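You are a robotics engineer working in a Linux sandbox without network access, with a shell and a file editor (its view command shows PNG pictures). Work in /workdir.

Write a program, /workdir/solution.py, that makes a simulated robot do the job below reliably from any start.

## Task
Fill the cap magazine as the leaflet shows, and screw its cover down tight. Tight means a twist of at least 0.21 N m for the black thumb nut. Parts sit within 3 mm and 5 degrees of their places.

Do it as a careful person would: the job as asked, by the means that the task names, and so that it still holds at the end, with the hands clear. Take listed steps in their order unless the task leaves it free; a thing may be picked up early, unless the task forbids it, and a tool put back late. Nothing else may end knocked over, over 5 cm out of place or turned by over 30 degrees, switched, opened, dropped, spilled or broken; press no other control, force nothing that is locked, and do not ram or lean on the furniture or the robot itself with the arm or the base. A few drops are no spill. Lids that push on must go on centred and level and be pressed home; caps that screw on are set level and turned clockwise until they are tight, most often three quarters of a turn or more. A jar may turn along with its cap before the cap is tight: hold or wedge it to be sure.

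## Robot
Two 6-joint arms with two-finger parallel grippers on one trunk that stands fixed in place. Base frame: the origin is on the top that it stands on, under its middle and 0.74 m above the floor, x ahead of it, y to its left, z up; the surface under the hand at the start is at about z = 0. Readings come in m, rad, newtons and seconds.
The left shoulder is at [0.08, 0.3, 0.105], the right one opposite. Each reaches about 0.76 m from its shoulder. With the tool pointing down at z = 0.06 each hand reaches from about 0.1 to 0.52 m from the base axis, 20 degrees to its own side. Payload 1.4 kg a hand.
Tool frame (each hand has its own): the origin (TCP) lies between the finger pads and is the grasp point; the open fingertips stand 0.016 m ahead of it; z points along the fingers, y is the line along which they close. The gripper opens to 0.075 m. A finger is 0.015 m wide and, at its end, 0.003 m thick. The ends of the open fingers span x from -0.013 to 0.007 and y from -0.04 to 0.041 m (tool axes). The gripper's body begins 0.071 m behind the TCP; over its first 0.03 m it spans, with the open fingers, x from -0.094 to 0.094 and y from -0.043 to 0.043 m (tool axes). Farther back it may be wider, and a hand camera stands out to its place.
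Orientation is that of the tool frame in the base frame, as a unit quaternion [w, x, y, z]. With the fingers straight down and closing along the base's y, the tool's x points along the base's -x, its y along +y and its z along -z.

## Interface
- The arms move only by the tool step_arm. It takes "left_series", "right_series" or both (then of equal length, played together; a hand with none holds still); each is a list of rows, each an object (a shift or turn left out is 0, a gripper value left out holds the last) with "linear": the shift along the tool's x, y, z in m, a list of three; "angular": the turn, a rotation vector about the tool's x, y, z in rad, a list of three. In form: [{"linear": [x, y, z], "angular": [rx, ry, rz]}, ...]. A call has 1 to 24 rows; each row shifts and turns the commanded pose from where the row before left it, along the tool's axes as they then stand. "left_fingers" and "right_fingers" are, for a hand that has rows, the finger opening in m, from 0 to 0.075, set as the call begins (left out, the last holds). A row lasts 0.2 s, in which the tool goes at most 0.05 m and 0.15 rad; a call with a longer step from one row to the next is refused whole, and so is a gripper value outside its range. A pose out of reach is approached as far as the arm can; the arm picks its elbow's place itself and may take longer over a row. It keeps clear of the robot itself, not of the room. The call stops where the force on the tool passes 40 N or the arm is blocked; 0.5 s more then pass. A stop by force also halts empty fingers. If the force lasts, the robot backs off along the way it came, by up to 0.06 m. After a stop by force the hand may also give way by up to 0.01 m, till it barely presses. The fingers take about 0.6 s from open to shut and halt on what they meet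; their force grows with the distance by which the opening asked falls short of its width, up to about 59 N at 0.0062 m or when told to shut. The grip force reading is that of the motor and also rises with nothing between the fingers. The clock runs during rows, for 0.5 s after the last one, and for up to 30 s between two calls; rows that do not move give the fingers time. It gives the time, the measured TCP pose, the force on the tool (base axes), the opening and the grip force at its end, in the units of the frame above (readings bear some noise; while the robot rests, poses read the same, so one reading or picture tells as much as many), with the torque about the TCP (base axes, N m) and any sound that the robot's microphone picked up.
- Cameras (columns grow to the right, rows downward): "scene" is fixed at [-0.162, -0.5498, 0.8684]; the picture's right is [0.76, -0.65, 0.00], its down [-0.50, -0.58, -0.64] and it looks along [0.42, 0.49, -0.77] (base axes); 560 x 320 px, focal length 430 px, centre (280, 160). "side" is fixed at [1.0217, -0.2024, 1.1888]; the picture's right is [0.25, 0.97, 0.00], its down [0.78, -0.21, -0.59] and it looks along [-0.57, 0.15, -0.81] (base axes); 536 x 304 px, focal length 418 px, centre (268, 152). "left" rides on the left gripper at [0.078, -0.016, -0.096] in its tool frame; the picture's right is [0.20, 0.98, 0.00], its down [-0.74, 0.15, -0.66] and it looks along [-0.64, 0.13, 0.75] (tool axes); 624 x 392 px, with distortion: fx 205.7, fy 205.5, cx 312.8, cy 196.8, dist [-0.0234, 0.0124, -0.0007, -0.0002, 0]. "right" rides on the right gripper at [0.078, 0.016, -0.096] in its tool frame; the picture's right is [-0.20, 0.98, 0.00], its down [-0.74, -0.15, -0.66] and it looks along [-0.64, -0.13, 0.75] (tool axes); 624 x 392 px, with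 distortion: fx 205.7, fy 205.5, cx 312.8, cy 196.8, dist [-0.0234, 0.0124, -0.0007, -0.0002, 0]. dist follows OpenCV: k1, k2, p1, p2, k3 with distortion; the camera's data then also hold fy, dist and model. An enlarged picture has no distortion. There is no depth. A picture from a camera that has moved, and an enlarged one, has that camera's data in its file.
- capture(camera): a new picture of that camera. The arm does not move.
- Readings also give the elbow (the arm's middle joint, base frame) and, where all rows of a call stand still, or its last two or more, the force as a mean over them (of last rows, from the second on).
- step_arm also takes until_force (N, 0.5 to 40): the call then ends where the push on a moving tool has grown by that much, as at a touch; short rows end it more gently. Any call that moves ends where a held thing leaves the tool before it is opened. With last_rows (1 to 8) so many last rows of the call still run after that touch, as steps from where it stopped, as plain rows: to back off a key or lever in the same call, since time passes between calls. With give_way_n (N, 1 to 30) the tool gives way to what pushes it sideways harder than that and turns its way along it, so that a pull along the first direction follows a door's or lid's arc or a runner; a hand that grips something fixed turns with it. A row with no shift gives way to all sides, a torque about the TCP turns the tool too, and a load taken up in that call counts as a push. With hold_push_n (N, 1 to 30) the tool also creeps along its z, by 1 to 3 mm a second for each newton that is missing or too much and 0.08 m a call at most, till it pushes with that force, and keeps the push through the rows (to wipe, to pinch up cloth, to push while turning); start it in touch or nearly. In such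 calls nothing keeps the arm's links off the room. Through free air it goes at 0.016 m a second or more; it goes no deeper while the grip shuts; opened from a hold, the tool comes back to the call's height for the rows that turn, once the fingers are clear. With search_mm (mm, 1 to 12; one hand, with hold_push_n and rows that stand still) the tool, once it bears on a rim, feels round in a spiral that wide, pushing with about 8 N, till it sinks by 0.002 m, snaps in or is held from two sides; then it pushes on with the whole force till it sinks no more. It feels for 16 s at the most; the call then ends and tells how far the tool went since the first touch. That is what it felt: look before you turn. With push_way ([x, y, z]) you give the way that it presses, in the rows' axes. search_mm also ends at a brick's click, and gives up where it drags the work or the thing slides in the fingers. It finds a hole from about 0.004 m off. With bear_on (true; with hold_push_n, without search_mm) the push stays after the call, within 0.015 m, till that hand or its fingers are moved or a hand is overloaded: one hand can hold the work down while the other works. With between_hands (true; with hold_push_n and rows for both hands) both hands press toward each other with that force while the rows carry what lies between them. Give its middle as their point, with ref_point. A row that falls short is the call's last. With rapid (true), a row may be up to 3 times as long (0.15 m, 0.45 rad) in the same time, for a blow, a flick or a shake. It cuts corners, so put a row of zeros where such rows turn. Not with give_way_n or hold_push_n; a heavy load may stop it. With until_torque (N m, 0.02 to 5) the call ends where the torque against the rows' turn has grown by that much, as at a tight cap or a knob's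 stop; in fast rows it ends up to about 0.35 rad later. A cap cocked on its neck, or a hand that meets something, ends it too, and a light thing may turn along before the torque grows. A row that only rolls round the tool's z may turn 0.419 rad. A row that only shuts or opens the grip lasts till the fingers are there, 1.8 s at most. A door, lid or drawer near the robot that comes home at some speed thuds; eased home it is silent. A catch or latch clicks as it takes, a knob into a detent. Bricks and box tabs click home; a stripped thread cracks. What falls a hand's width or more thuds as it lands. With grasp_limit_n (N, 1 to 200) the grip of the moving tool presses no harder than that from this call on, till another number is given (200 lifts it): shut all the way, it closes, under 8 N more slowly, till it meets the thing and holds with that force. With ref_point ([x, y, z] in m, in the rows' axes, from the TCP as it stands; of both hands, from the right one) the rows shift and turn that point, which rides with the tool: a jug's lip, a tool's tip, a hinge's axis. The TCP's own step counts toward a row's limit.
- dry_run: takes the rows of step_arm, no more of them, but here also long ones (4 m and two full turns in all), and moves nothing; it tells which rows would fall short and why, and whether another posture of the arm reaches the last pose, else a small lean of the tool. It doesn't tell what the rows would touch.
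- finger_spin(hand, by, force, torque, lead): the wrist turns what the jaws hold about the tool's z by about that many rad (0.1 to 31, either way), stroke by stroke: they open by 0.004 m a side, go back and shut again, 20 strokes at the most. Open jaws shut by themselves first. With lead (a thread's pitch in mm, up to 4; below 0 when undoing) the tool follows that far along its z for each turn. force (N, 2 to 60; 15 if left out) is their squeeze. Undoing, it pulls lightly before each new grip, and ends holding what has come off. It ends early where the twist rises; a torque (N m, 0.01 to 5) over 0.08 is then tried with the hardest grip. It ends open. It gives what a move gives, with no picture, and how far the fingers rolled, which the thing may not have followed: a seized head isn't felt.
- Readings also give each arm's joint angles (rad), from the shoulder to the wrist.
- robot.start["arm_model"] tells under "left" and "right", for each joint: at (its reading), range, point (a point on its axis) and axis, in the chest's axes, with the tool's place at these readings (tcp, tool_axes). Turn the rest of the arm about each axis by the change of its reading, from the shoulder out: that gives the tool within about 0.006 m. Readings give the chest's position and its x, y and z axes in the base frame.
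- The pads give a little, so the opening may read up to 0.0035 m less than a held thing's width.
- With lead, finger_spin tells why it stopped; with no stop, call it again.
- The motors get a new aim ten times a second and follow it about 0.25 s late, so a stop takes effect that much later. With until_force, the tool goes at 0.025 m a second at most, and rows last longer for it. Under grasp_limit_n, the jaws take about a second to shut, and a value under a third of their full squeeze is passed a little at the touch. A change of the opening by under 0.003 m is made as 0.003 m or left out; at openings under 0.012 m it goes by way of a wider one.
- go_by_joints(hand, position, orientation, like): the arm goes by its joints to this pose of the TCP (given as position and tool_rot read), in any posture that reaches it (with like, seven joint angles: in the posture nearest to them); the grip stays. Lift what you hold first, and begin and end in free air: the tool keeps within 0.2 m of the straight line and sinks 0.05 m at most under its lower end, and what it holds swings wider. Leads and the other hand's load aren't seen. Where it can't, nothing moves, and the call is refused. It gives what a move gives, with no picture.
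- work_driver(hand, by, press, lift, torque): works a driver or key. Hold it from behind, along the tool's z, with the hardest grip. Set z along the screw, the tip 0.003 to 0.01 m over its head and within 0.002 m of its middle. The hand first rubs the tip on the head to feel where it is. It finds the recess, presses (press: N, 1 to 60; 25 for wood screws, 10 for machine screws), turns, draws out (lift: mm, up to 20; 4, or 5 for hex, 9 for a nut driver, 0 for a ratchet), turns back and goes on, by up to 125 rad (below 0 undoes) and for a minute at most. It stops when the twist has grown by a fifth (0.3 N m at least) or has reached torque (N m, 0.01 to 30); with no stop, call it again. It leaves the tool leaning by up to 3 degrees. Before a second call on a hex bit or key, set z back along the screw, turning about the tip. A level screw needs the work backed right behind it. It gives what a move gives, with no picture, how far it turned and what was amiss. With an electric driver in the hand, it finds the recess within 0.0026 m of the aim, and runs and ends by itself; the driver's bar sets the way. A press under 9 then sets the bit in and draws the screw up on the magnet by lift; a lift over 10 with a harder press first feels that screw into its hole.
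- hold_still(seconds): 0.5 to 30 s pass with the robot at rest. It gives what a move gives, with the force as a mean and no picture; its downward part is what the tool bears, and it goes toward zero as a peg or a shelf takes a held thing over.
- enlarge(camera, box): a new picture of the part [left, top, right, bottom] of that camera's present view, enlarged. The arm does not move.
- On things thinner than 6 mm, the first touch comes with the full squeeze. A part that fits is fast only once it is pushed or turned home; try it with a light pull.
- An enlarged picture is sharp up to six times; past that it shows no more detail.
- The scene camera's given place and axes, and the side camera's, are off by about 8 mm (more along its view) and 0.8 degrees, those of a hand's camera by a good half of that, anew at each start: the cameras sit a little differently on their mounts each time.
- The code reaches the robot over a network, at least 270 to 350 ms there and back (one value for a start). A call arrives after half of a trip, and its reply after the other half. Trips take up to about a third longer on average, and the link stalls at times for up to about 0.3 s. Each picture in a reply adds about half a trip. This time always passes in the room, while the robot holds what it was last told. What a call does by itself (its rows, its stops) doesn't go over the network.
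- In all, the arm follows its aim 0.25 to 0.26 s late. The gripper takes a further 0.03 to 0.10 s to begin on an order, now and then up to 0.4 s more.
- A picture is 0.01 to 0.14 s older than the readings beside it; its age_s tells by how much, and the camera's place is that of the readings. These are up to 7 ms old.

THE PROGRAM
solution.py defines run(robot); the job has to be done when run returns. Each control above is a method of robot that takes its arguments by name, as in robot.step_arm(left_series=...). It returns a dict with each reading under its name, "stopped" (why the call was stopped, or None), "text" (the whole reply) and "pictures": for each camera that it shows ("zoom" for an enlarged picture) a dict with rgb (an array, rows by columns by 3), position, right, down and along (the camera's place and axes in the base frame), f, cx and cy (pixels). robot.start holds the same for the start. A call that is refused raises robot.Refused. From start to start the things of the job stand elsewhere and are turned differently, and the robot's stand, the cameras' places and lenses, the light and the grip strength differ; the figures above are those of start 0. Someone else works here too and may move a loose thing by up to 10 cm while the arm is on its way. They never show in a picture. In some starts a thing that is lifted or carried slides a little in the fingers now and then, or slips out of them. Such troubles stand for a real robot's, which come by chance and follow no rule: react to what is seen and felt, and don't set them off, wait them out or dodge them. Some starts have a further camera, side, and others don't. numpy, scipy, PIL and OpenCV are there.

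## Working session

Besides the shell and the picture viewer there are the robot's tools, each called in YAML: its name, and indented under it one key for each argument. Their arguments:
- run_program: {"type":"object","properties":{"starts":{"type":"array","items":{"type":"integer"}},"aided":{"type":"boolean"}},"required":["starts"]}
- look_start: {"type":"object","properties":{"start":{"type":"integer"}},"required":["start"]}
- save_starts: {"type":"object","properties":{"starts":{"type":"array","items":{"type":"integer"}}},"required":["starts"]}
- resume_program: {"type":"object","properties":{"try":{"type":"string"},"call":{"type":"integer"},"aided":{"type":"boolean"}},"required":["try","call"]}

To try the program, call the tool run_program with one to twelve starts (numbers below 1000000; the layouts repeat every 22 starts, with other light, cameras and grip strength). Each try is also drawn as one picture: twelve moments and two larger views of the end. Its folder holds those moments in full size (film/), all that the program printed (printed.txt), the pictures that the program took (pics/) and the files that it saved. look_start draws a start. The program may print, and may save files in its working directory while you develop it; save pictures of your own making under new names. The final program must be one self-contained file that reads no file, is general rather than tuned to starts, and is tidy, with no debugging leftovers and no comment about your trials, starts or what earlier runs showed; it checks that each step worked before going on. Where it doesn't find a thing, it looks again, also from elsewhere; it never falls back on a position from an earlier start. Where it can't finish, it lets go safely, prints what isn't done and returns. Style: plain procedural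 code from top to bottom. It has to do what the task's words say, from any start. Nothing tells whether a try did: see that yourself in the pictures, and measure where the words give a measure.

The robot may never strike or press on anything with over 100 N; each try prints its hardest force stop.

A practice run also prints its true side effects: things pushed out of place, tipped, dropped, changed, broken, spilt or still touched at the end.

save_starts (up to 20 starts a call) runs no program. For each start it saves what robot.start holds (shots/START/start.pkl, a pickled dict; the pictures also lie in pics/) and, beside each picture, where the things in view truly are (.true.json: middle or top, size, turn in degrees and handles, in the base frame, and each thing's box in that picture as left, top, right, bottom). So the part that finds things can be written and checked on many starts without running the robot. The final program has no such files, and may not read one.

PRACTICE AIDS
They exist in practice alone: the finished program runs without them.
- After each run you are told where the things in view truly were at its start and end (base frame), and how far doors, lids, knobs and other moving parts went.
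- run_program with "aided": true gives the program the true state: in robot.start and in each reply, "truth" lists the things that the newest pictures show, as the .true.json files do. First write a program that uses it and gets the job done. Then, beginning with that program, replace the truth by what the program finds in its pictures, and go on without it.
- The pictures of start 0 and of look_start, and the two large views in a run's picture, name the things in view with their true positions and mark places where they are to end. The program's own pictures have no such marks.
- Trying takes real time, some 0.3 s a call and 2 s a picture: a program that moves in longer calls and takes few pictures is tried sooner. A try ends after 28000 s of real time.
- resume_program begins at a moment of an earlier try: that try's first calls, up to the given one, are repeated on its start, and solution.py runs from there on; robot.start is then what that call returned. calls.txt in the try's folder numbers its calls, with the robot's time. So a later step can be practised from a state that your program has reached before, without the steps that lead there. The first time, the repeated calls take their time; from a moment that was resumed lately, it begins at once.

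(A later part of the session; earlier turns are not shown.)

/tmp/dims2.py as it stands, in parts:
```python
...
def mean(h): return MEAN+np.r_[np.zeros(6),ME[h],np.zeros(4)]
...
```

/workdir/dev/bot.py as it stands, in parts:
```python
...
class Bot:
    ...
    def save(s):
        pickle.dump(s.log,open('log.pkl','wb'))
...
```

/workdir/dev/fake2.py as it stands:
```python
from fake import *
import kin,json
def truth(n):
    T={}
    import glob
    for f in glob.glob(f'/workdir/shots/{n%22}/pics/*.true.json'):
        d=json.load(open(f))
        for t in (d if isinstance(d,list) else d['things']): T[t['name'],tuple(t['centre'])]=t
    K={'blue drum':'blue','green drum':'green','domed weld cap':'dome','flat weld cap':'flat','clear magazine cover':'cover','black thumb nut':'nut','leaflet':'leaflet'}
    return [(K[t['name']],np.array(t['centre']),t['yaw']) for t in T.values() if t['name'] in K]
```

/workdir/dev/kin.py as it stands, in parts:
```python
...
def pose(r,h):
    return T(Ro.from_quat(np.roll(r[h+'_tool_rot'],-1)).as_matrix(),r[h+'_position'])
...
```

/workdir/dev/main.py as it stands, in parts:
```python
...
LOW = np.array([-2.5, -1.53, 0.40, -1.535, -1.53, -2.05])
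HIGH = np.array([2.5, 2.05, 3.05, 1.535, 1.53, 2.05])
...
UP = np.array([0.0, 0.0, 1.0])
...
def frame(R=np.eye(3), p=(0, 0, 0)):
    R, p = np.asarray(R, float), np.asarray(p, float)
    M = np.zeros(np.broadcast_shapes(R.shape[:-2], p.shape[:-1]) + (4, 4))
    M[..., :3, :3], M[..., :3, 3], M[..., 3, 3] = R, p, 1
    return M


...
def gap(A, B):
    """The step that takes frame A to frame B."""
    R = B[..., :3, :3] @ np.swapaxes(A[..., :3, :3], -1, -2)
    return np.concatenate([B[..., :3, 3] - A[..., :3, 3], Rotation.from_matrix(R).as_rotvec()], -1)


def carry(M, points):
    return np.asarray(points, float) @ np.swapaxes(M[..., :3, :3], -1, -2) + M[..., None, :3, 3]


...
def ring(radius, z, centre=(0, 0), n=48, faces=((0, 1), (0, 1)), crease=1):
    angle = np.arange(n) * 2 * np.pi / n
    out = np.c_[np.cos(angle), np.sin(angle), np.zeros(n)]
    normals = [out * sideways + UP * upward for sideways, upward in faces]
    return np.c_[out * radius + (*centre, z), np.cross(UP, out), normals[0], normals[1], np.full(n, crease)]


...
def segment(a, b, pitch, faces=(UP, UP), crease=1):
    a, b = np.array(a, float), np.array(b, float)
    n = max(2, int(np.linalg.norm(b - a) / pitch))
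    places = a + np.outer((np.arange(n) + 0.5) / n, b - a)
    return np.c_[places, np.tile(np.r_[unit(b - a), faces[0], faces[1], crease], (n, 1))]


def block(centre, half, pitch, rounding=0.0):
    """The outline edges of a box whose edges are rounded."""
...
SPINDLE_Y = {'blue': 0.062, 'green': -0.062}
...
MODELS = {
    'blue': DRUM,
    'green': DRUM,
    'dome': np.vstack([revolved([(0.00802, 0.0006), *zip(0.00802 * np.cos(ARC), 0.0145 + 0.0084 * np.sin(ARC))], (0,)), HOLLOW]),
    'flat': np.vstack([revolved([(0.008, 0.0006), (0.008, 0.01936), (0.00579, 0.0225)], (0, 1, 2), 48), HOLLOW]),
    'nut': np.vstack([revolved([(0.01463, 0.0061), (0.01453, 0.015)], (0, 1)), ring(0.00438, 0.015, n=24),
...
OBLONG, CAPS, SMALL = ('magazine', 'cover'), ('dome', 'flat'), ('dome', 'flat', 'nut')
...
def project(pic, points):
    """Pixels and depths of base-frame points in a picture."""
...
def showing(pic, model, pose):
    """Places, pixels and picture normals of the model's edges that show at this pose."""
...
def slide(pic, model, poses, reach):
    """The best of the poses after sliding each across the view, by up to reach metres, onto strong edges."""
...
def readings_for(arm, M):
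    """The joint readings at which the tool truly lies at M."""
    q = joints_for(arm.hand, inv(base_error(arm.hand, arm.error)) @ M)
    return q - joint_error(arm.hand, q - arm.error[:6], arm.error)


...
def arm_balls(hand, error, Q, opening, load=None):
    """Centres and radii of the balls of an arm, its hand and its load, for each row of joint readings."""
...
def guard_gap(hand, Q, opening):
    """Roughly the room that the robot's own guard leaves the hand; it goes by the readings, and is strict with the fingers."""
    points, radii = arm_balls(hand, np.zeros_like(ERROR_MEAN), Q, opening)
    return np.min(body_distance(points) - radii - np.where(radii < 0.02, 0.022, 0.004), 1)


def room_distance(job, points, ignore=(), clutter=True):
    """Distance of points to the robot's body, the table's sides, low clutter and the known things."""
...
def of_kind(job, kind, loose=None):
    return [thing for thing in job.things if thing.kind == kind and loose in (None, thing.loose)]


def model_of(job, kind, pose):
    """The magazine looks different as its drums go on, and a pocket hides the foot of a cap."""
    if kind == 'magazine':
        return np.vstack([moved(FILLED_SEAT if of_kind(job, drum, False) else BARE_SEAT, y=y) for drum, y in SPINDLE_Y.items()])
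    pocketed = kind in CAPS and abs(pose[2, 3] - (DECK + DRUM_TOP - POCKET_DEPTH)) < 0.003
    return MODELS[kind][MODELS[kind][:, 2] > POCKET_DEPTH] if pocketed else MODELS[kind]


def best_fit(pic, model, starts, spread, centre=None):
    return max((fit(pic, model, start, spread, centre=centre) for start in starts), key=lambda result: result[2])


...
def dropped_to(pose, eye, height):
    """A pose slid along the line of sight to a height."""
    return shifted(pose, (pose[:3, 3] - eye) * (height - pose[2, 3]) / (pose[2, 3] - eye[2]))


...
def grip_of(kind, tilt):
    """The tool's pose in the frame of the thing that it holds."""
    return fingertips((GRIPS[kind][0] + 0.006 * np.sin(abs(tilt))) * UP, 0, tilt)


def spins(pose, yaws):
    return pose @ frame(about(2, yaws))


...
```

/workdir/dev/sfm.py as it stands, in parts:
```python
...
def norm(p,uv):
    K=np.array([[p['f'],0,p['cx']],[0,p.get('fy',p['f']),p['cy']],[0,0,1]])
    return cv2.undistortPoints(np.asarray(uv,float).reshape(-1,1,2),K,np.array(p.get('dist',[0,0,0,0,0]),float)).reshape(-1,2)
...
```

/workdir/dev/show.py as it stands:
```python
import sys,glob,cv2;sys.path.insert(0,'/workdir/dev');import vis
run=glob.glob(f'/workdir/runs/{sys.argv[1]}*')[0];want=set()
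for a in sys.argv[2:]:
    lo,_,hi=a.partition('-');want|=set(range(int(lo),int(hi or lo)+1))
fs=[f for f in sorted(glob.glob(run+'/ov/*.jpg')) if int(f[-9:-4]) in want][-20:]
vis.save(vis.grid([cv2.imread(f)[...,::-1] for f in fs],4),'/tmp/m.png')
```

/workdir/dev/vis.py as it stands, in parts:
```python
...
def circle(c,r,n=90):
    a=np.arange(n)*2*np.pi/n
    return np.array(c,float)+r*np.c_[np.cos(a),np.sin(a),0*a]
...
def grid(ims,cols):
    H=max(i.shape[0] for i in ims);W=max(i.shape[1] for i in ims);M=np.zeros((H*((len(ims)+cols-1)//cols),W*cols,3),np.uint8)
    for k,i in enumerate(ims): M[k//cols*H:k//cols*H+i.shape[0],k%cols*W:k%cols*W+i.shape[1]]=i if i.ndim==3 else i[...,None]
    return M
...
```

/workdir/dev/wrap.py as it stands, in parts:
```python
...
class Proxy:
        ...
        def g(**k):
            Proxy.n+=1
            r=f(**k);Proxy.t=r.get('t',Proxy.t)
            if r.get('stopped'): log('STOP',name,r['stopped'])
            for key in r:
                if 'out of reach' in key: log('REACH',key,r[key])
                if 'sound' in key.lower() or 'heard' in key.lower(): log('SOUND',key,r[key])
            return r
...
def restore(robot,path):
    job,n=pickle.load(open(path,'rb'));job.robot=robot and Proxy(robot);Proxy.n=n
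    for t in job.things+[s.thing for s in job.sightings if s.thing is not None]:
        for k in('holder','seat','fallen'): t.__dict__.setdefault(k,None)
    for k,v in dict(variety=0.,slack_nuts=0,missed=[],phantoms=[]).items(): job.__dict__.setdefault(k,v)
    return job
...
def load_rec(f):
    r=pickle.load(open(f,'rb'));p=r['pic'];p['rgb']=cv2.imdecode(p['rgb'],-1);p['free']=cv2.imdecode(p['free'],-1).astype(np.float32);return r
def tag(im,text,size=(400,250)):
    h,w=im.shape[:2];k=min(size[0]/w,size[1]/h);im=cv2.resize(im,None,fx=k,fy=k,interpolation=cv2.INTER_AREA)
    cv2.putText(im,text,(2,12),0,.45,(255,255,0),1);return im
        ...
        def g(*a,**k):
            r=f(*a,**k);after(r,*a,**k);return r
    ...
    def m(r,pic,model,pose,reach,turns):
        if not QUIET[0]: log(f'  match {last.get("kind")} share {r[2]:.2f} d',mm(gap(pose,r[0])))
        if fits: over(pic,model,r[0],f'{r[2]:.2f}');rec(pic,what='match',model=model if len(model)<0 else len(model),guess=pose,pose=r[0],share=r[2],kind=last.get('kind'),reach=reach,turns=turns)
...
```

View /tmp/m.png

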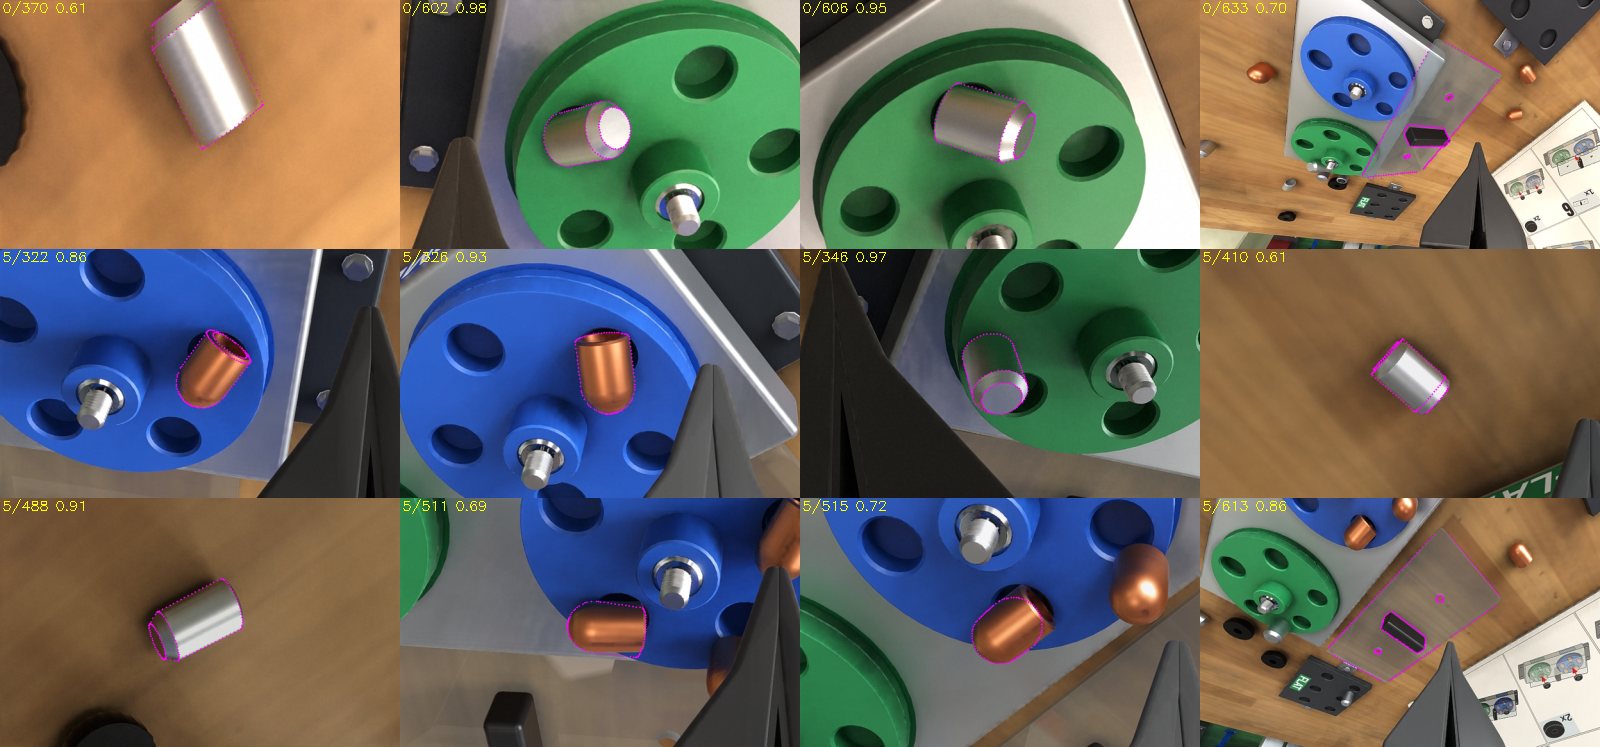

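```bash
cd /workdir && sed -i "s|run=glob.glob(f'/workdir/runs/{sys.argv\[1\]}\*')\[0\]|run=f'/workdir/runs/{sys.argv[1]}'|" dev/show.py && cat > /tmp/t3.py <<'E'
import sys;sys.path.insert(0,'/workdir/dev')
from wrap import *
run=sys.argv[1];job=restore(None,f'/workdir/runs/{run}/ck_12.pkl');ims=[]
for n in sys.argv[2:]:
    r=load_rec(f'/workdir/runs/{run}/rec/{int(n):05d}.pkl');pic=r['pic'];print(pic['rgb'].shape,pic['f'])
    model=model_of(job,r['kind'],r['pose']);k=1.5
    im=cv2.resize(pic['rgb'],None,fx=k,fy=k,interpolation=cv2.INTER_CUBIC)
    for u,v in showing(pic,model,r['pose'])[1]: cv2.circle(im,(int(round((u+.5)*k-.5)),int(round((v+.5)*k-.5))),1,(255,0,255),-1)
    ims.append(im)
vis.save(vis.grid(ims,2),'/tmp/m.png')
E
OMP_NUM_THREADS=1 python3 /tmp/t3.py 029_start1 683 684
```

```text
(388, 624, 3) 207.9
(388, 624, 3) 201.4
```

View /tmp/m.png

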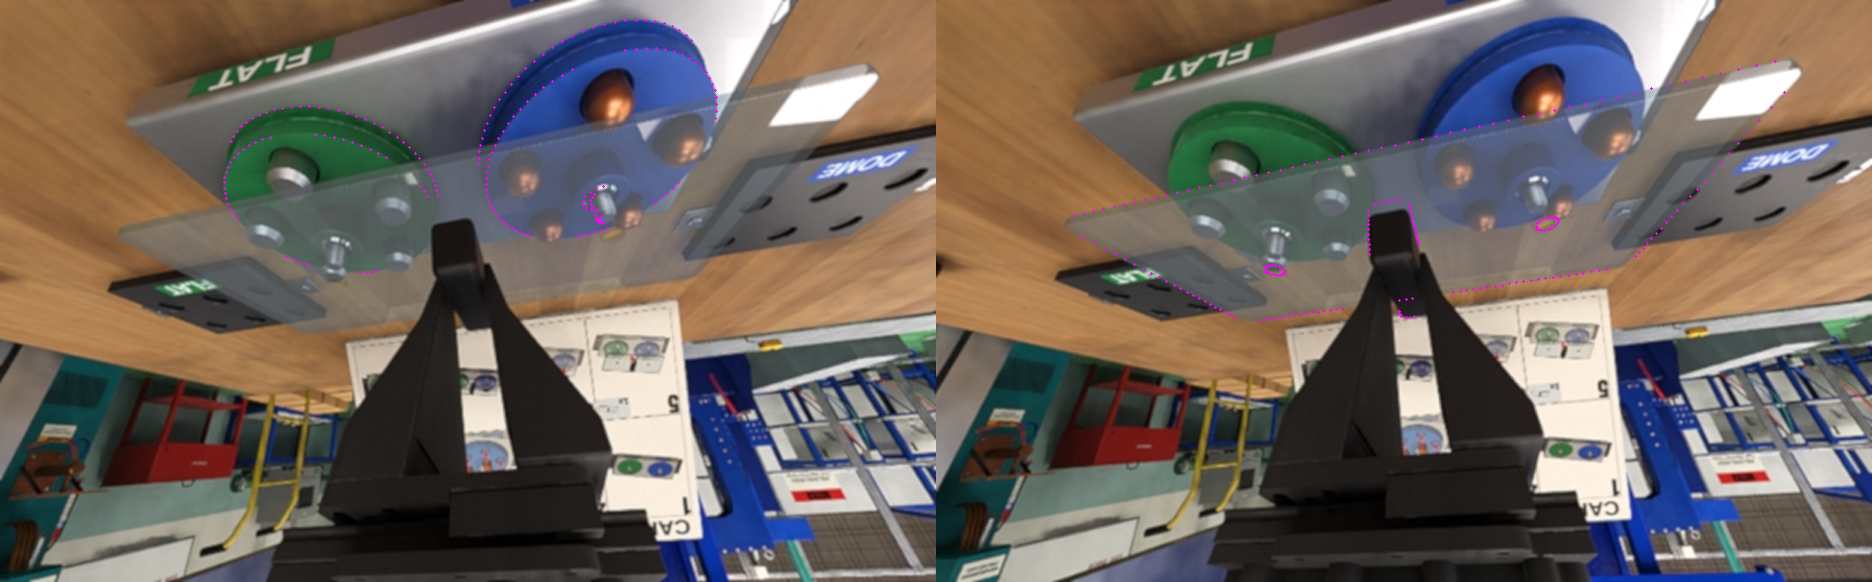

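```bash
cd /workdir && for d in runs/02[5-9]_start*; do [ -f $d/out.txt ] || continue; grep -q "pick cover True" $d/out.txt || continue; echo "$(basename $d) $(grep 'pick cover True' $d/out.txt | head -1 | awk '{print $8,$10}') $(sed -n '/pick cover True/,/FIT cover/p' $d/out.txt | grep push_home | sed 's/.*push_home//;s/F .*//;s/  */ /g' | awk '{gsub(/[][]/,"");printf "%s(%s,%s,%s) ",substr($1,1,1),$2,$3,$4}')"; done; grep -h push_home runs/029_start*/out.txt | awk '{print $4}' | sort | uniq -c
```

```text
027_start1 right 23 F(-0.2,-1.4,9.3) T(-0.8,-0.6,-1.4) 
027_start11 right 23 T(-0.5,0.3,0.1) 
027_start14 left 16 F(0.7,-0.3,11.3) T(-1.1,0.7,-0.1) 
027_start18 right 16 F(1.6,-0.4,11.2) T(-1.,1.1,0.5) 
027_start21 left 23 T(0.1,-1.2,-0.3) 
027_start3 right 8 T(-0.5,0.1,0.3) 
027_start7 left 16 T(-1.7,-0.4,-0.1) 
028_start0 left 23 
028_start15 left 16 
028_start16 left 16 
028_start5 left 16 
029_start0 left 23 F(1.1,-0.3,11.4) F(-15.3,27.4,9.8) T(1.7,-0.1,3.2) F(0.5,-0.4,10.8) T(-2.,0.4,-0.7) 
029_start1 right 23 F(0.6,0.6,11.9) F(-11.5,7.5,8.2) F(0.5,-2.,5.2) F(-5.3,26.3,8.3) 
029_start14 left 16 T(-1.1,0.7,0.8) 
029_start15 left 16 T(-1.,-0.,-0.1) 
029_start17 right 23 T(-1.1,0.2,1.2) 
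029_start19 right 23 T(-0.4,0.2,0.7) 
029_start20 left 16 T(-1.3,-0.3,-0.2) 
029_start4 right 16 T(-0.7,0.4,0.1) 
029_start5 left 16 F(0.1,0.2,10.) F(-4.2,17.1,9.2) T(-4.6,-0.2,-1.5) 
029_start6 left 8 T(-1.,0.5,0.5) 
     13 False
    149 True
```

```bash
cd /workdir && cat > /tmp/t4.py <<'E'
import sys;sys.path.insert(0,'/workdir/dev')
from wrap import *
import glob
ims=[]
for run,kind in(('029_start16','flat'),('029_start12','dome')):
    job=restore(None,f'/workdir/runs/{run}/ck_fail.pkl');t=of_kind(job,kind,True)[0]
    print(run,t.pose[:3,3],[(x.kind,x.pose[:2,3]) for x in job.things if x.kind in OBLONG],[(s.hand) for s in job.sightings if s.thing is t])
    for f in sorted(glob.glob(f'/workdir/runs/{run}/rec/*.pkl'))[:330]:
        r=pickle.load(open(f,'rb'))
        if r['what']=='match' and r['kind']==kind and norm(r['pose'][:2,3]-t.pose[:2,3])<.025 and r['share']>.5 and len(ims)<(2 if kind=='flat' else 4): ims.append(tag(load_rec(f)['pic']['rgb'],f"{r['n']} {r['share']:.2f}",(480,300)))
    ims+= [np.zeros((10,10,3),np.uint8)]*((-len(ims))%2)
for run in('029_start16','029_start12'):
    f=sorted(glob.glob(f'/workdir/runs/{run}/film/*'))[-1];print(f);ims.append(tag(cv2.imread(f)[...,::-1].copy(),run,(640,400)))
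vis.save(vis.grid(ims,2),'/tmp/m.png')
E
OMP_NUM_THREADS=1 python3 /tmp/t4.py
```

```text
029_start16 [0.365 0.096 0.   ] [('cover', array([0.444, 0.111])), ('magazine', array([0.297, 0.105]))] ['left']
029_start12 [ 0.126  0.279 -0.   ] [('magazine', array([ 0.242, -0.051])), ('cover', array([ 0.382, -0.051])), ('cover', array([0.778, 0.43 ]))] ['left']
/workdir/runs/029_start16/film/11_727s.png
/workdir/runs/029_start12/film/11_635s.png
```

View /tmp/m.png

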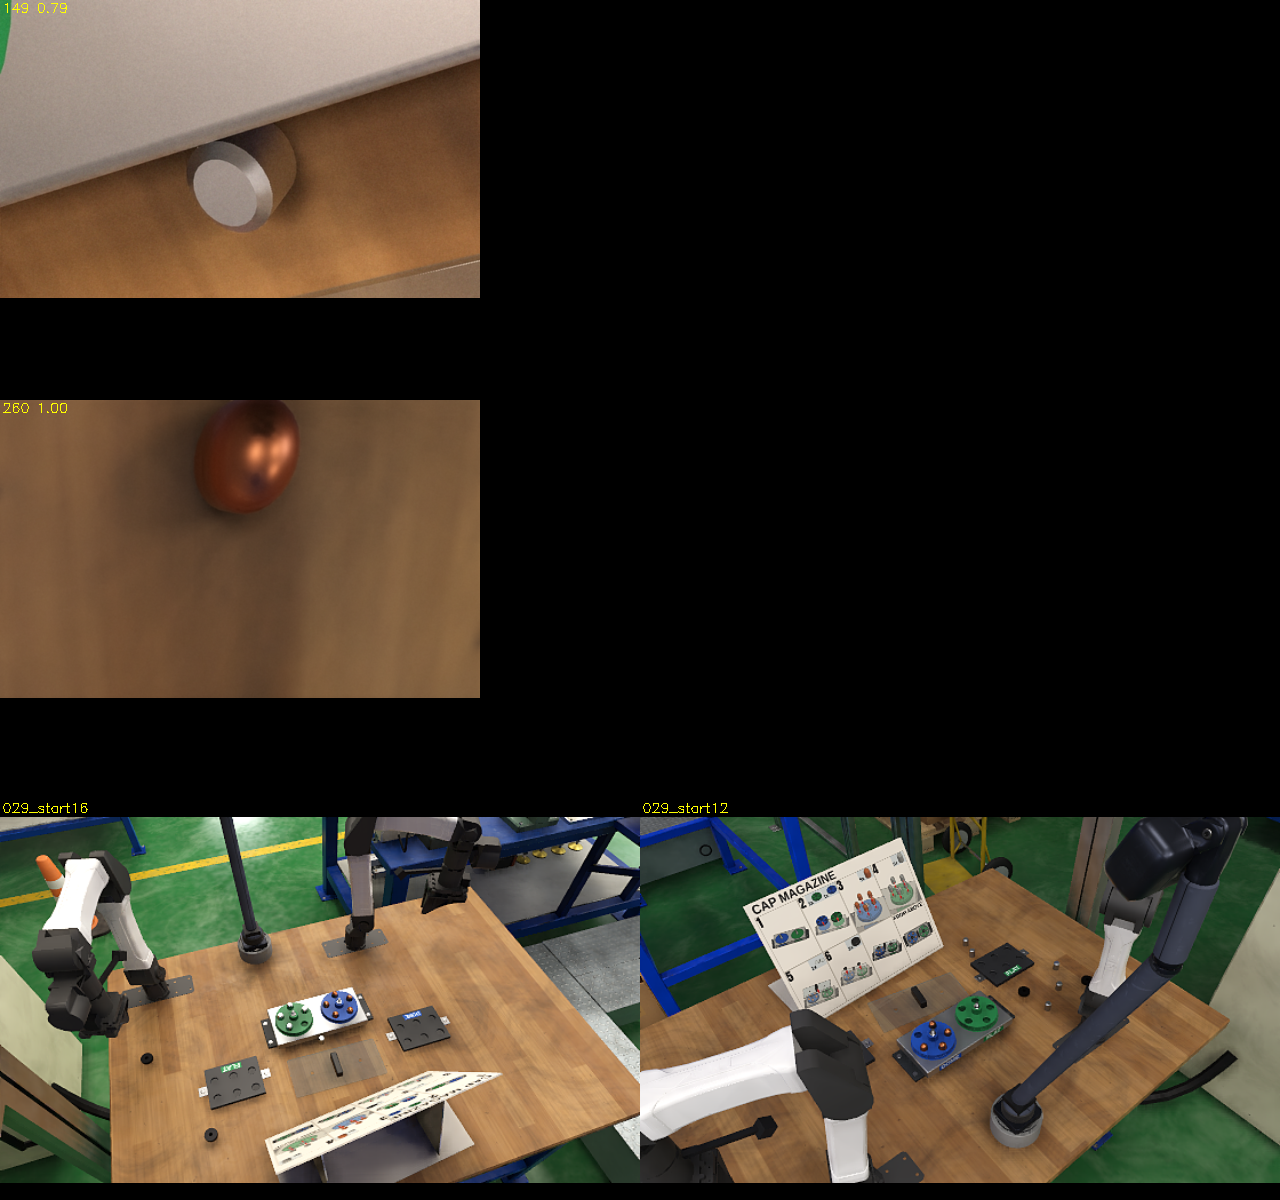

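```bash
cd /workdir && cat > /tmp/t5.py <<'E'
import sys;sys.path.insert(0,'/workdir/dev')
from wrap import *
for run,kind in(('029_start16','flat'),('029_start12','dome')):
    job=restore(None,f'/workdir/runs/{run}/ck_fail.pkl');t=of_kind(job,kind,True)[0];print(run,carry(inv(of_kind(job,'magazine')[0].pose),[t.pose[:3,3]]))
    for arm in job.arms:
      for off in(0,.003):
        out=[]
        for tilt in range(-70,71,10):
            yaws=np.arange(72)*np.pi/36;tools=spins(t.pose,yaws)@grip_of(kind,np.radians(tilt))@frame(p=(-off,0,0))
            Q=readings_for(arm,tools);sp=np.nan_to_num(np.minimum(Q-LOW,HIGH-Q).min(1),nan=-1);ok=sp>.02
            if not ok.any(): continue
            pts,rad=arm_balls(arm.hand,arm.error,Q[ok],.028);room=np.min(room_distance(job,pts,[t])-rad,1);g=guard_gap(arm.hand,Q[ok],.028)
            k=np.argmax(np.minimum(room,g+.007));out.append(f'{tilt}:y{np.degrees(yaws[ok][k]):.0f} r{room[k]*1e3:.0f} g{g[k]*1e3:.0f} j{sp[ok][k]:.2f}')
        print(arm.hand,off,' | '.join(out))
r=load_rec('/workdir/runs/029_start16/rec/00149.pkl');pic=r['pic'];job=restore(None,'/workdir/runs/029_start16/ck_fail.pkl');M=of_kind(job,'magazine')[0].pose;t=of_kind(job,'flat',True)[0]
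h,w=pic['rgb'].shape[:2]
for u,v in((0,207),(480,58)):
    k=w/480;d=pic['pose'][:3,:3]@[(u*k-pic['cx'])/pic['f'],(v*k-pic['cy'])/pic['f'],1];e=pic['pose'][:3,3]
    sh=dropped_to(r['pose'],e,0)[:3,3]-t.pose[:3,3];p=e+d*(.028-e[2])/d[2]-sh;print(carry(inv(M),[p]))
E
OMP_NUM_THREADS=1 python3 /tmp/t5.py
```

```text
029_start16 [[ 0.068 -0.01  -0.03 ]]
left 0 -70:y85 r-20 g85 j0.31 | -60:y55 r-18 g96 j0.04 | -50:y55 r-4 g91 j0.20 | -40:y50 r-4 g89 j0.23 | -30:y30 r-3 g91 j0.08 | -20:y5 r1 g92 j0.05 | -10:y5 r1 g86 j0.28 | 0:y5 r0 g83 j0.49 | 10:y5 r-2 g82 j0.68 | 20:y215 r-3 g82 j0.05 | 30:y220 r-3 g83 j0.02 | 40:y230 r-3 g83 j0.08 | 50:y240 r-4 g83 j0.13 | 60:y260 r-6 g82 j0.48 | 70:y265 r-11 g82 j0.31
left 0.003 -70:y85 r-22 g86 j0.31 | -60:y55 r-18 g97 j0.04 | -50:y50 r-5 g94 j0.09 | -40:y50 r-4 g89 j0.23 | -30:y30 r-2 g92 j0.08 | -20:y5 r1 g92 j0.04 | -10:y5 r1 g86 j0.27 | 0:y355 r1 g83 j0.47 | 10:y5 r1 g82 j0.67 | 20:y5 r-2 g82 j0.86 | 30:y220 r-3 g83 j0.03 | 40:y0 r-4 g86 j0.82 | 50:y235 r-4 g84 j0.03 | 60:y260 r-5 g82 j0.48 | 70:y260 r-10 g82 j0.31
right 0 -70:y295 r-18 g92 j0.13 | -60:y290 r-9 g88 j0.05 | -50:y295 r-4 g89 j0.24 | -40:y290 r-4 g86 j0.12 | -30:y290 r-4 g86 j0.11 | -20:y290 r-4 g87 j0.08 | -10:y160 r-3 g94 j0.21 | 0:y150 r-3 g99 j0.05 | 10:y5 r-2 g100 j0.12 | 20:y140 r-3 g100 j0.02 | 30:y0 r-4 g88 j0.59 | 40:y135 r-3 g97 j0.12 | 50:y135 r-3 g99 j0.08 | 60:y125 r-4 g91 j0.45 | 70:y120 r-4 g89 j0.29
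right 0.003 -70:y300 r-18 g96 j0.28 | -60:y290 r-9 g88 j0.06 | -50:y295 r-4 g89 j0.25 | -40:y290 r-4 g86 j0.13 | -30:y290 r-4 g86 j0.12 | -20:y290 r-4 g87 j0.09 | -10:y170 r-3 g91 j0.14 | 0:y160 r-3 g96 j0.11 | 10:y5 r1 g102 j0.10 | 20:y5 r-2 g91 j0.41 | 30:y0 r-4 g88 j0.58 | 40:y0 r-4 g86 j0.77 | 50:y90 r-4 g82 j0.93 | 60:y105 r-4 g83 j0.60 | 70:y120 r-4 g88 j0.29
029_start12 [[-0.12   0.329 -0.031]]
left 0 -70:y310 r4 g-3 j0.10 | -60:y335 r15 g3 j0.16 | -50:y335 r25 g2 j0.23 | -40:y335 r19 g2 j0.29 | -30:y0 r4 g-4 j0.36 | -20:y20 r0 g-9 j0.40 | -10:y25 r-2 g-10 j0.41 | 0:y15 r-13 g-19 j0.39 | 10:y0 r-24 g-28 j0.35 | 20:y325 r-24 g-36 j0.31 | 30:y5 r-33 g-40 j0.16
left 0.003 -70:y5 r12 g-4 j0.11 | -60:y335 r12 g4 j0.16 | -50:y335 r27 g4 j0.23 | -40:y335 r21 g4 j0.30 | -30:y0 r6 g-2 j0.36 | -20:y20 r1 g-6 j0.41 | -10:y25 r-1 g-7 j0.42 | 0:y15 r-12 g-16 j0.40 | 10:y10 r-22 g-30 j0.36 | 20:y325 r-24 g-33 j0.31 | 30:y0 r-32 g-40 j0.20
right 0 -70:y320 r-6 g-11 j0.08 | -60:y320 r22 g-12 j0.20 | -50:y320 r21 g-12 j0.24 | -40:y320 r20 g-13 j0.16 | -30:y315 r3 g-15 j0.13 | 30:y50 r-18 g-40 j0.12 | 40:y130 r5 g-26 j0.08 | 50:y135 r20 g-13 j0.31 | 60:y140 r22 g-11 j0.34 | 70:y145 r24 g-9 j0.16
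right 0.003 -70:y320 r-9 g-10 j0.09 | -60:y320 r22 g-10 j0.21 | -50:y320 r23 g-10 j0.25 | -40:y320 r23 g-11 j0.17 | -30:y315 r5 g-13 j0.14 | 30:y50 r-18 g-40 j0.03 | 40:y130 r3 g-28 j0.02 | 50:y135 r18 g-15 j0.29 | 60:y140 r20 g-12 j0.33 | 70:y145 r23 g-10 j0.15
[[ 0.059 -0.05  -0.002]]
[[ 0.058  0.046 -0.002]]
```

```bash
cd /workdir && python3 - <<'E'
import pickle,glob
r=pickle.load(open('runs/028_start5/rec/00613.pkl','rb'));print(r['truth'])
E
cat > /tmp/t6.py <<'E'
import sys;sys.path.insert(0,'/workdir/dev')
from wrap import *
import glob
ims=[]
for run in('029_start1','029_start5','029_start6'):
    fs=[f for f in sorted(glob.glob(f'/workdir/runs/{run}/rec/*.pkl'))[-120:]];L=[load_rec(f) for f in fs]
    r=[r for r in L if r['what']=='load' and r['kind']=='cover'][0];pic=r['pic']
    for p in((0.052,.1,.004),(0,.062,.004),(.052,-.1,.004),(-.052,.1,.004)):
        if pic['pose'][0,3]>0 and carry(r['pose'],[(1,0,0)])[0][0]<0: p=(-p[0],p[1],p[2])
        c=project(pic,carry(r['pose'],[p])[0])[0];k=6;u0,v0=int(c[0]-32),int(c[1]-20)
        A=np.array([[k,0,-u0*k+(k-1)/2],[0,k,-v0*k+(k-1)/2]],float);im=cv2.warpAffine(pic['rgb'],A,(64*k,40*k),flags=cv2.INTER_CUBIC)
        for u,v in showing(pic,MODELS['cover'],r['pose'])[1]: cv2.circle(im,(int(round(A[0]@[u,v,1])),int(round(A[1]@[u,v,1]))),1,(255,0,255),-1)
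        ims.append(im)
vis.save(vis.grid(ims,4),'/tmp/m.png')
E
OMP_NUM_THREADS=1 python3 /tmp/t6.py
```

```text
{'name': 'clear magazine cover', 'centre': [0.425, 0.061, 0.013], 'size': [0.23, 0.104, 0.026], 'yaw': -92.0, 'tilt': 0, 'foot_top_z': [0.0, 0.026]}
```

View /tmp/m.png

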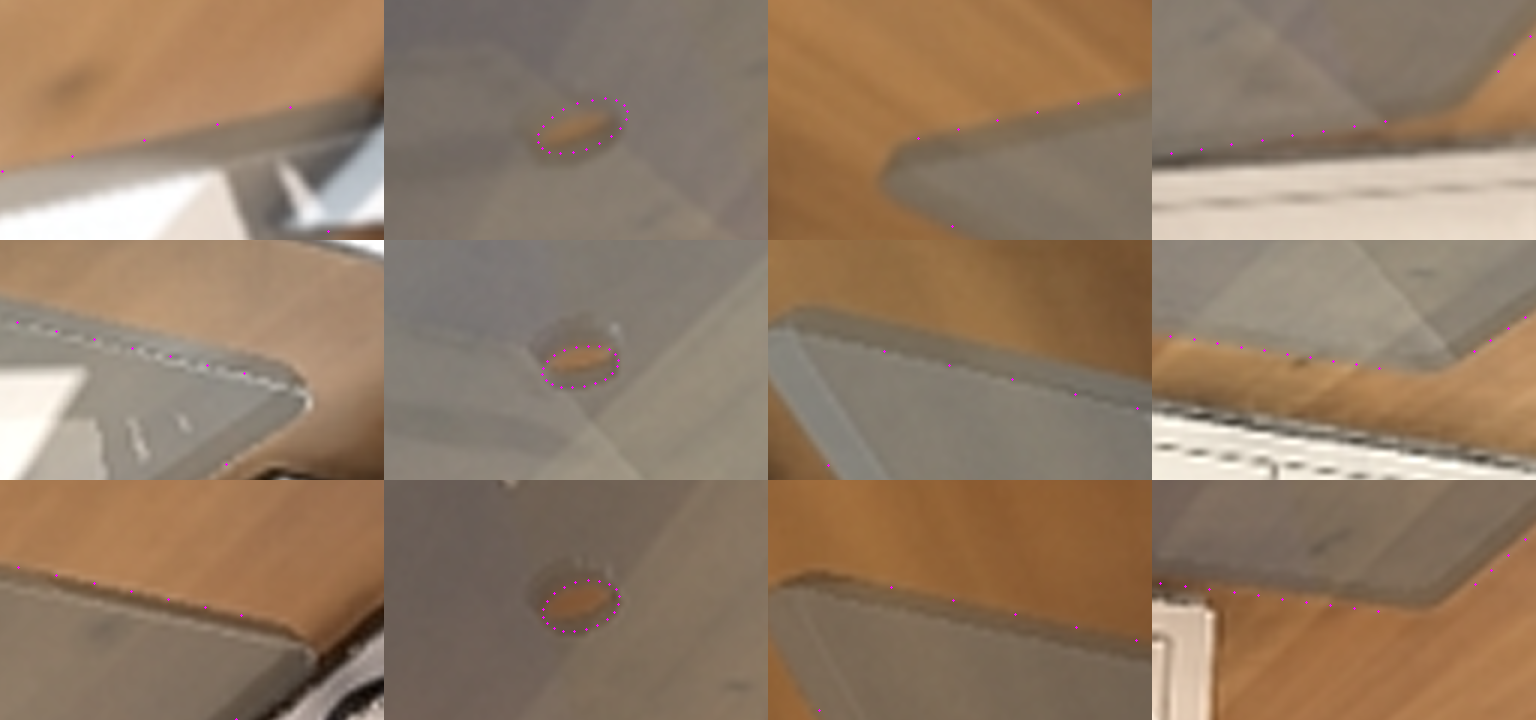

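```bash
cd /workdir && cat > /tmp/t7.py <<'E'
import sys;sys.path.insert(0,'/workdir/dev')
from wrap import *
import glob
from multiprocessing import Pool
def plate(hx,hy,z0,z1,crease,pitch=.004):
    out=[]
    for s in(1,-1):
        for z,up in((z0,-UP),(z1,UP)):
            c=crease*(z==z1)
            out+=[segment((s*hx,.008-hy,z),(s*hx,hy-.008,z),pitch,(up,(s,0,0)),c),segment((.008-hx,s*hy,z),(hx-.008,s*hy,z),pitch,(up,(0,s,0)),c)]
    return np.vstack(out)
def holes(r,z0,z1,c=0): return np.vstack([ring(r,z,(0,y),20,((0,up),(-1,0)),c) for y in SPINDLE_Y.values() for z,up in((z0,-1),(z1,1))])
handle=block(np.array([0,0,.014]),np.array([.029,.0075,.012]),.002,.0015)
V={'old':MODELS['cover'],'sil':np.vstack([plate(.052,.115,0,.004,0),handle,holes(.0044,0,.004)]),
   'sil-':np.vstack([plate(.0518,.1148,.0002,.0038,0),handle,holes(.0045,.0002,.0038)]),
   'both':np.vstack([plate(.0518,.1148,.0002,.0038,1),handle,holes(.0045,.0002,.0038)])}
def one(run):
    L=[]
    for f in sorted(glob.glob(run+'/rec/*.pkl'))[-140:]:
        r=pickle.load(open(f,'rb'))
        if r['kind']=='cover' and r['what']=='load' and len(L)<3: L.append(load_rec(f))
    if not L: return ''
    o=run[-7:];ref=L[0]['guess']
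    for k,m in V.items():
        P=[best_fit(r['pic'],m,[ref,slide(r['pic'],m,[ref],.006)],[.003,.0005,.003,.015,.05,.02],ref) for r in L]
        d=np.array([gap(np.eye(4),inv(L[0]['pose'])@p[0]) for p in P])*np.sign(L[0]['pose'][0,0])**np.array([1,0,0,1,1,0])
        o+=f" | {k} {np.mean([p[2] for p in P]):.2f} x{d[:,0].mean()*1e3:.1f} z{d[:,2].mean()*1e3:.1f} p{d[:,4].mean()*1e3:.0f} sd{norm(d[:,:3].std(0))*1e3:.1f}"
    return o
if __name__=='__main__':
    print('\n'.join(filter(None,Pool(2).map(one,sorted(glob.glob('/workdir/runs/029_start*'))))))
E
OMP_NUM_THREADS=1 timeout 550 python3 /tmp/t7.py
```

```text
_start0 | old 0.80 x0.2 z0.2 p0 sd0.1 | sil 0.87 x-2.6 z-0.1 p-18 sd0.1 | sil- 0.86 x-2.1 z0.2 p-15 sd0.1 | both 0.88 x-2.1 z0.2 p-14 sd0.1
_start1 | old 0.77 x0.2 z0.2 p-0 sd0.2 | sil 0.79 x-2.4 z-0.1 p-17 sd0.0 | sil- 0.81 x-1.9 z0.3 p-14 sd0.0 | both 0.85 x-1.9 z0.3 p-14 sd0.0
start14 | old 0.86 x0.2 z-0.0 p-1 sd0.8 | sil 0.86 x-0.6 z-0.1 p-8 sd0.1 | sil- 0.89 x-0.2 z0.3 p-5 sd0.1 | both 0.90 x-0.2 z0.3 p-4 sd0.1
start15 | old 0.79 x0.0 z0.2 p5 sd0.1 | sil 0.79 x-2.0 z-0.1 p-9 sd0.1 | sil- 0.83 x-1.6 z0.3 p-5 sd0.0 | both 0.84 x-1.5 z0.3 p-4 sd0.0
start17 | old 0.80 x0.1 z0.0 p-2 sd0.1 | sil 0.82 x-2.4 z-0.2 p-20 sd0.1 | sil- 0.84 x-1.8 z0.1 p-17 sd0.1 | both 0.87 x-1.8 z0.1 p-17 sd0.1
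start19 | old 0.78 x0.1 z0.0 p-1 sd0.1 | sil 0.83 x-2.4 z-0.2 p-18 sd0.0 | sil- 0.85 x-1.9 z0.2 p-15 sd0.0 | both 0.88 x-1.8 z0.2 p-15 sd0.0
start20 | old 0.81 x-0.2 z0.0 p-3 sd0.4 | sil 0.84 x-1.7 z-0.3 p-16 sd0.1 | sil- 0.88 x-1.3 z0.2 p-13 sd0.0 | both 0.89 x-1.3 z0.2 p-13 sd0.0
_start4 | old 0.81 x0.3 z0.2 p-4 sd0.1 | sil 0.85 x-1.8 z-0.1 p-20 sd0.1 | sil- 0.86 x-1.4 z0.3 p-17 sd0.1 | both 0.89 x-1.4 z0.3 p-16 sd0.1
_start5 | old 0.85 x0.6 z0.0 p5 sd0.7 | sil 0.87 x-0.2 z-0.0 p-2 sd0.0 | sil- 0.90 x0.3 z0.4 p1 sd0.1 | both 0.91 x0.3 z0.4 p1 sd0.1
_start6 | old 0.83 x0.6 z-0.1 p-25 sd0.1 | sil 0.85 x-0.8 z-0.4 p-36 sd0.0 | sil- 0.86 x-0.5 z0.1 p-34 sd0.0 | both 0.87 x-0.4 z0.1 p-33 sd0.0
```

```bash
cd /workdir && for s in 19 14 17; do echo start $s; grep -E "follow|wind_up|screw_down" runs/029_start$s/out.txt | awk '/follow/{n=$5; match($0,/T \[[^]]*\]/); t=substr($0,RSTART+3,RLENGTH-4); split(t,a,", "); g=$NF; printf "%s%s%s ",(n==6?"":"S"),a[3],(n==6?"":"(g" g ")")} /wind_up/{print "=> "$4" idle "$6} /screw_down/{print "done"}'; done
```

```text
start 19
0.15 0.22 0.29 0.28 0.32 0.31 0.31 0.21 0.26 0.23 => 0.24 idle 0.08
S-0.13(g50.6) 0.19 0.18 0.18 0.21 0.3 0.32 0.33 0.25 0.26 0.23 => 0.25 idle 0.08
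done
S-0.14(g50.8) 0.22 0.27 0.21 0.29 0.37 0.39 0.36 0.45 => 0.355 idle 0.095
done
start 14
S-0.09(g55.8) 0.24 0.33 0.31 0.35 0.43 => 0.36 idle 0.07
done
S-0.03(g54.8) 0.22 0.25 0.34 0.32 0.29 0.27 0.28 0.25 0.31 0.35 => 0.25 idle 0.1
done
start 17
S-0.12(g53.3) 0.27 0.36 0.38 0.31 0.27 0.33 0.36 0.43 => 0.35 idle 0.08
done
S-0.1(g54.3) 0.24 0.26 0.23 0.26 0.3 0.37 0.36 0.45 => 0.335 idle 0.11499999999999999
done
```

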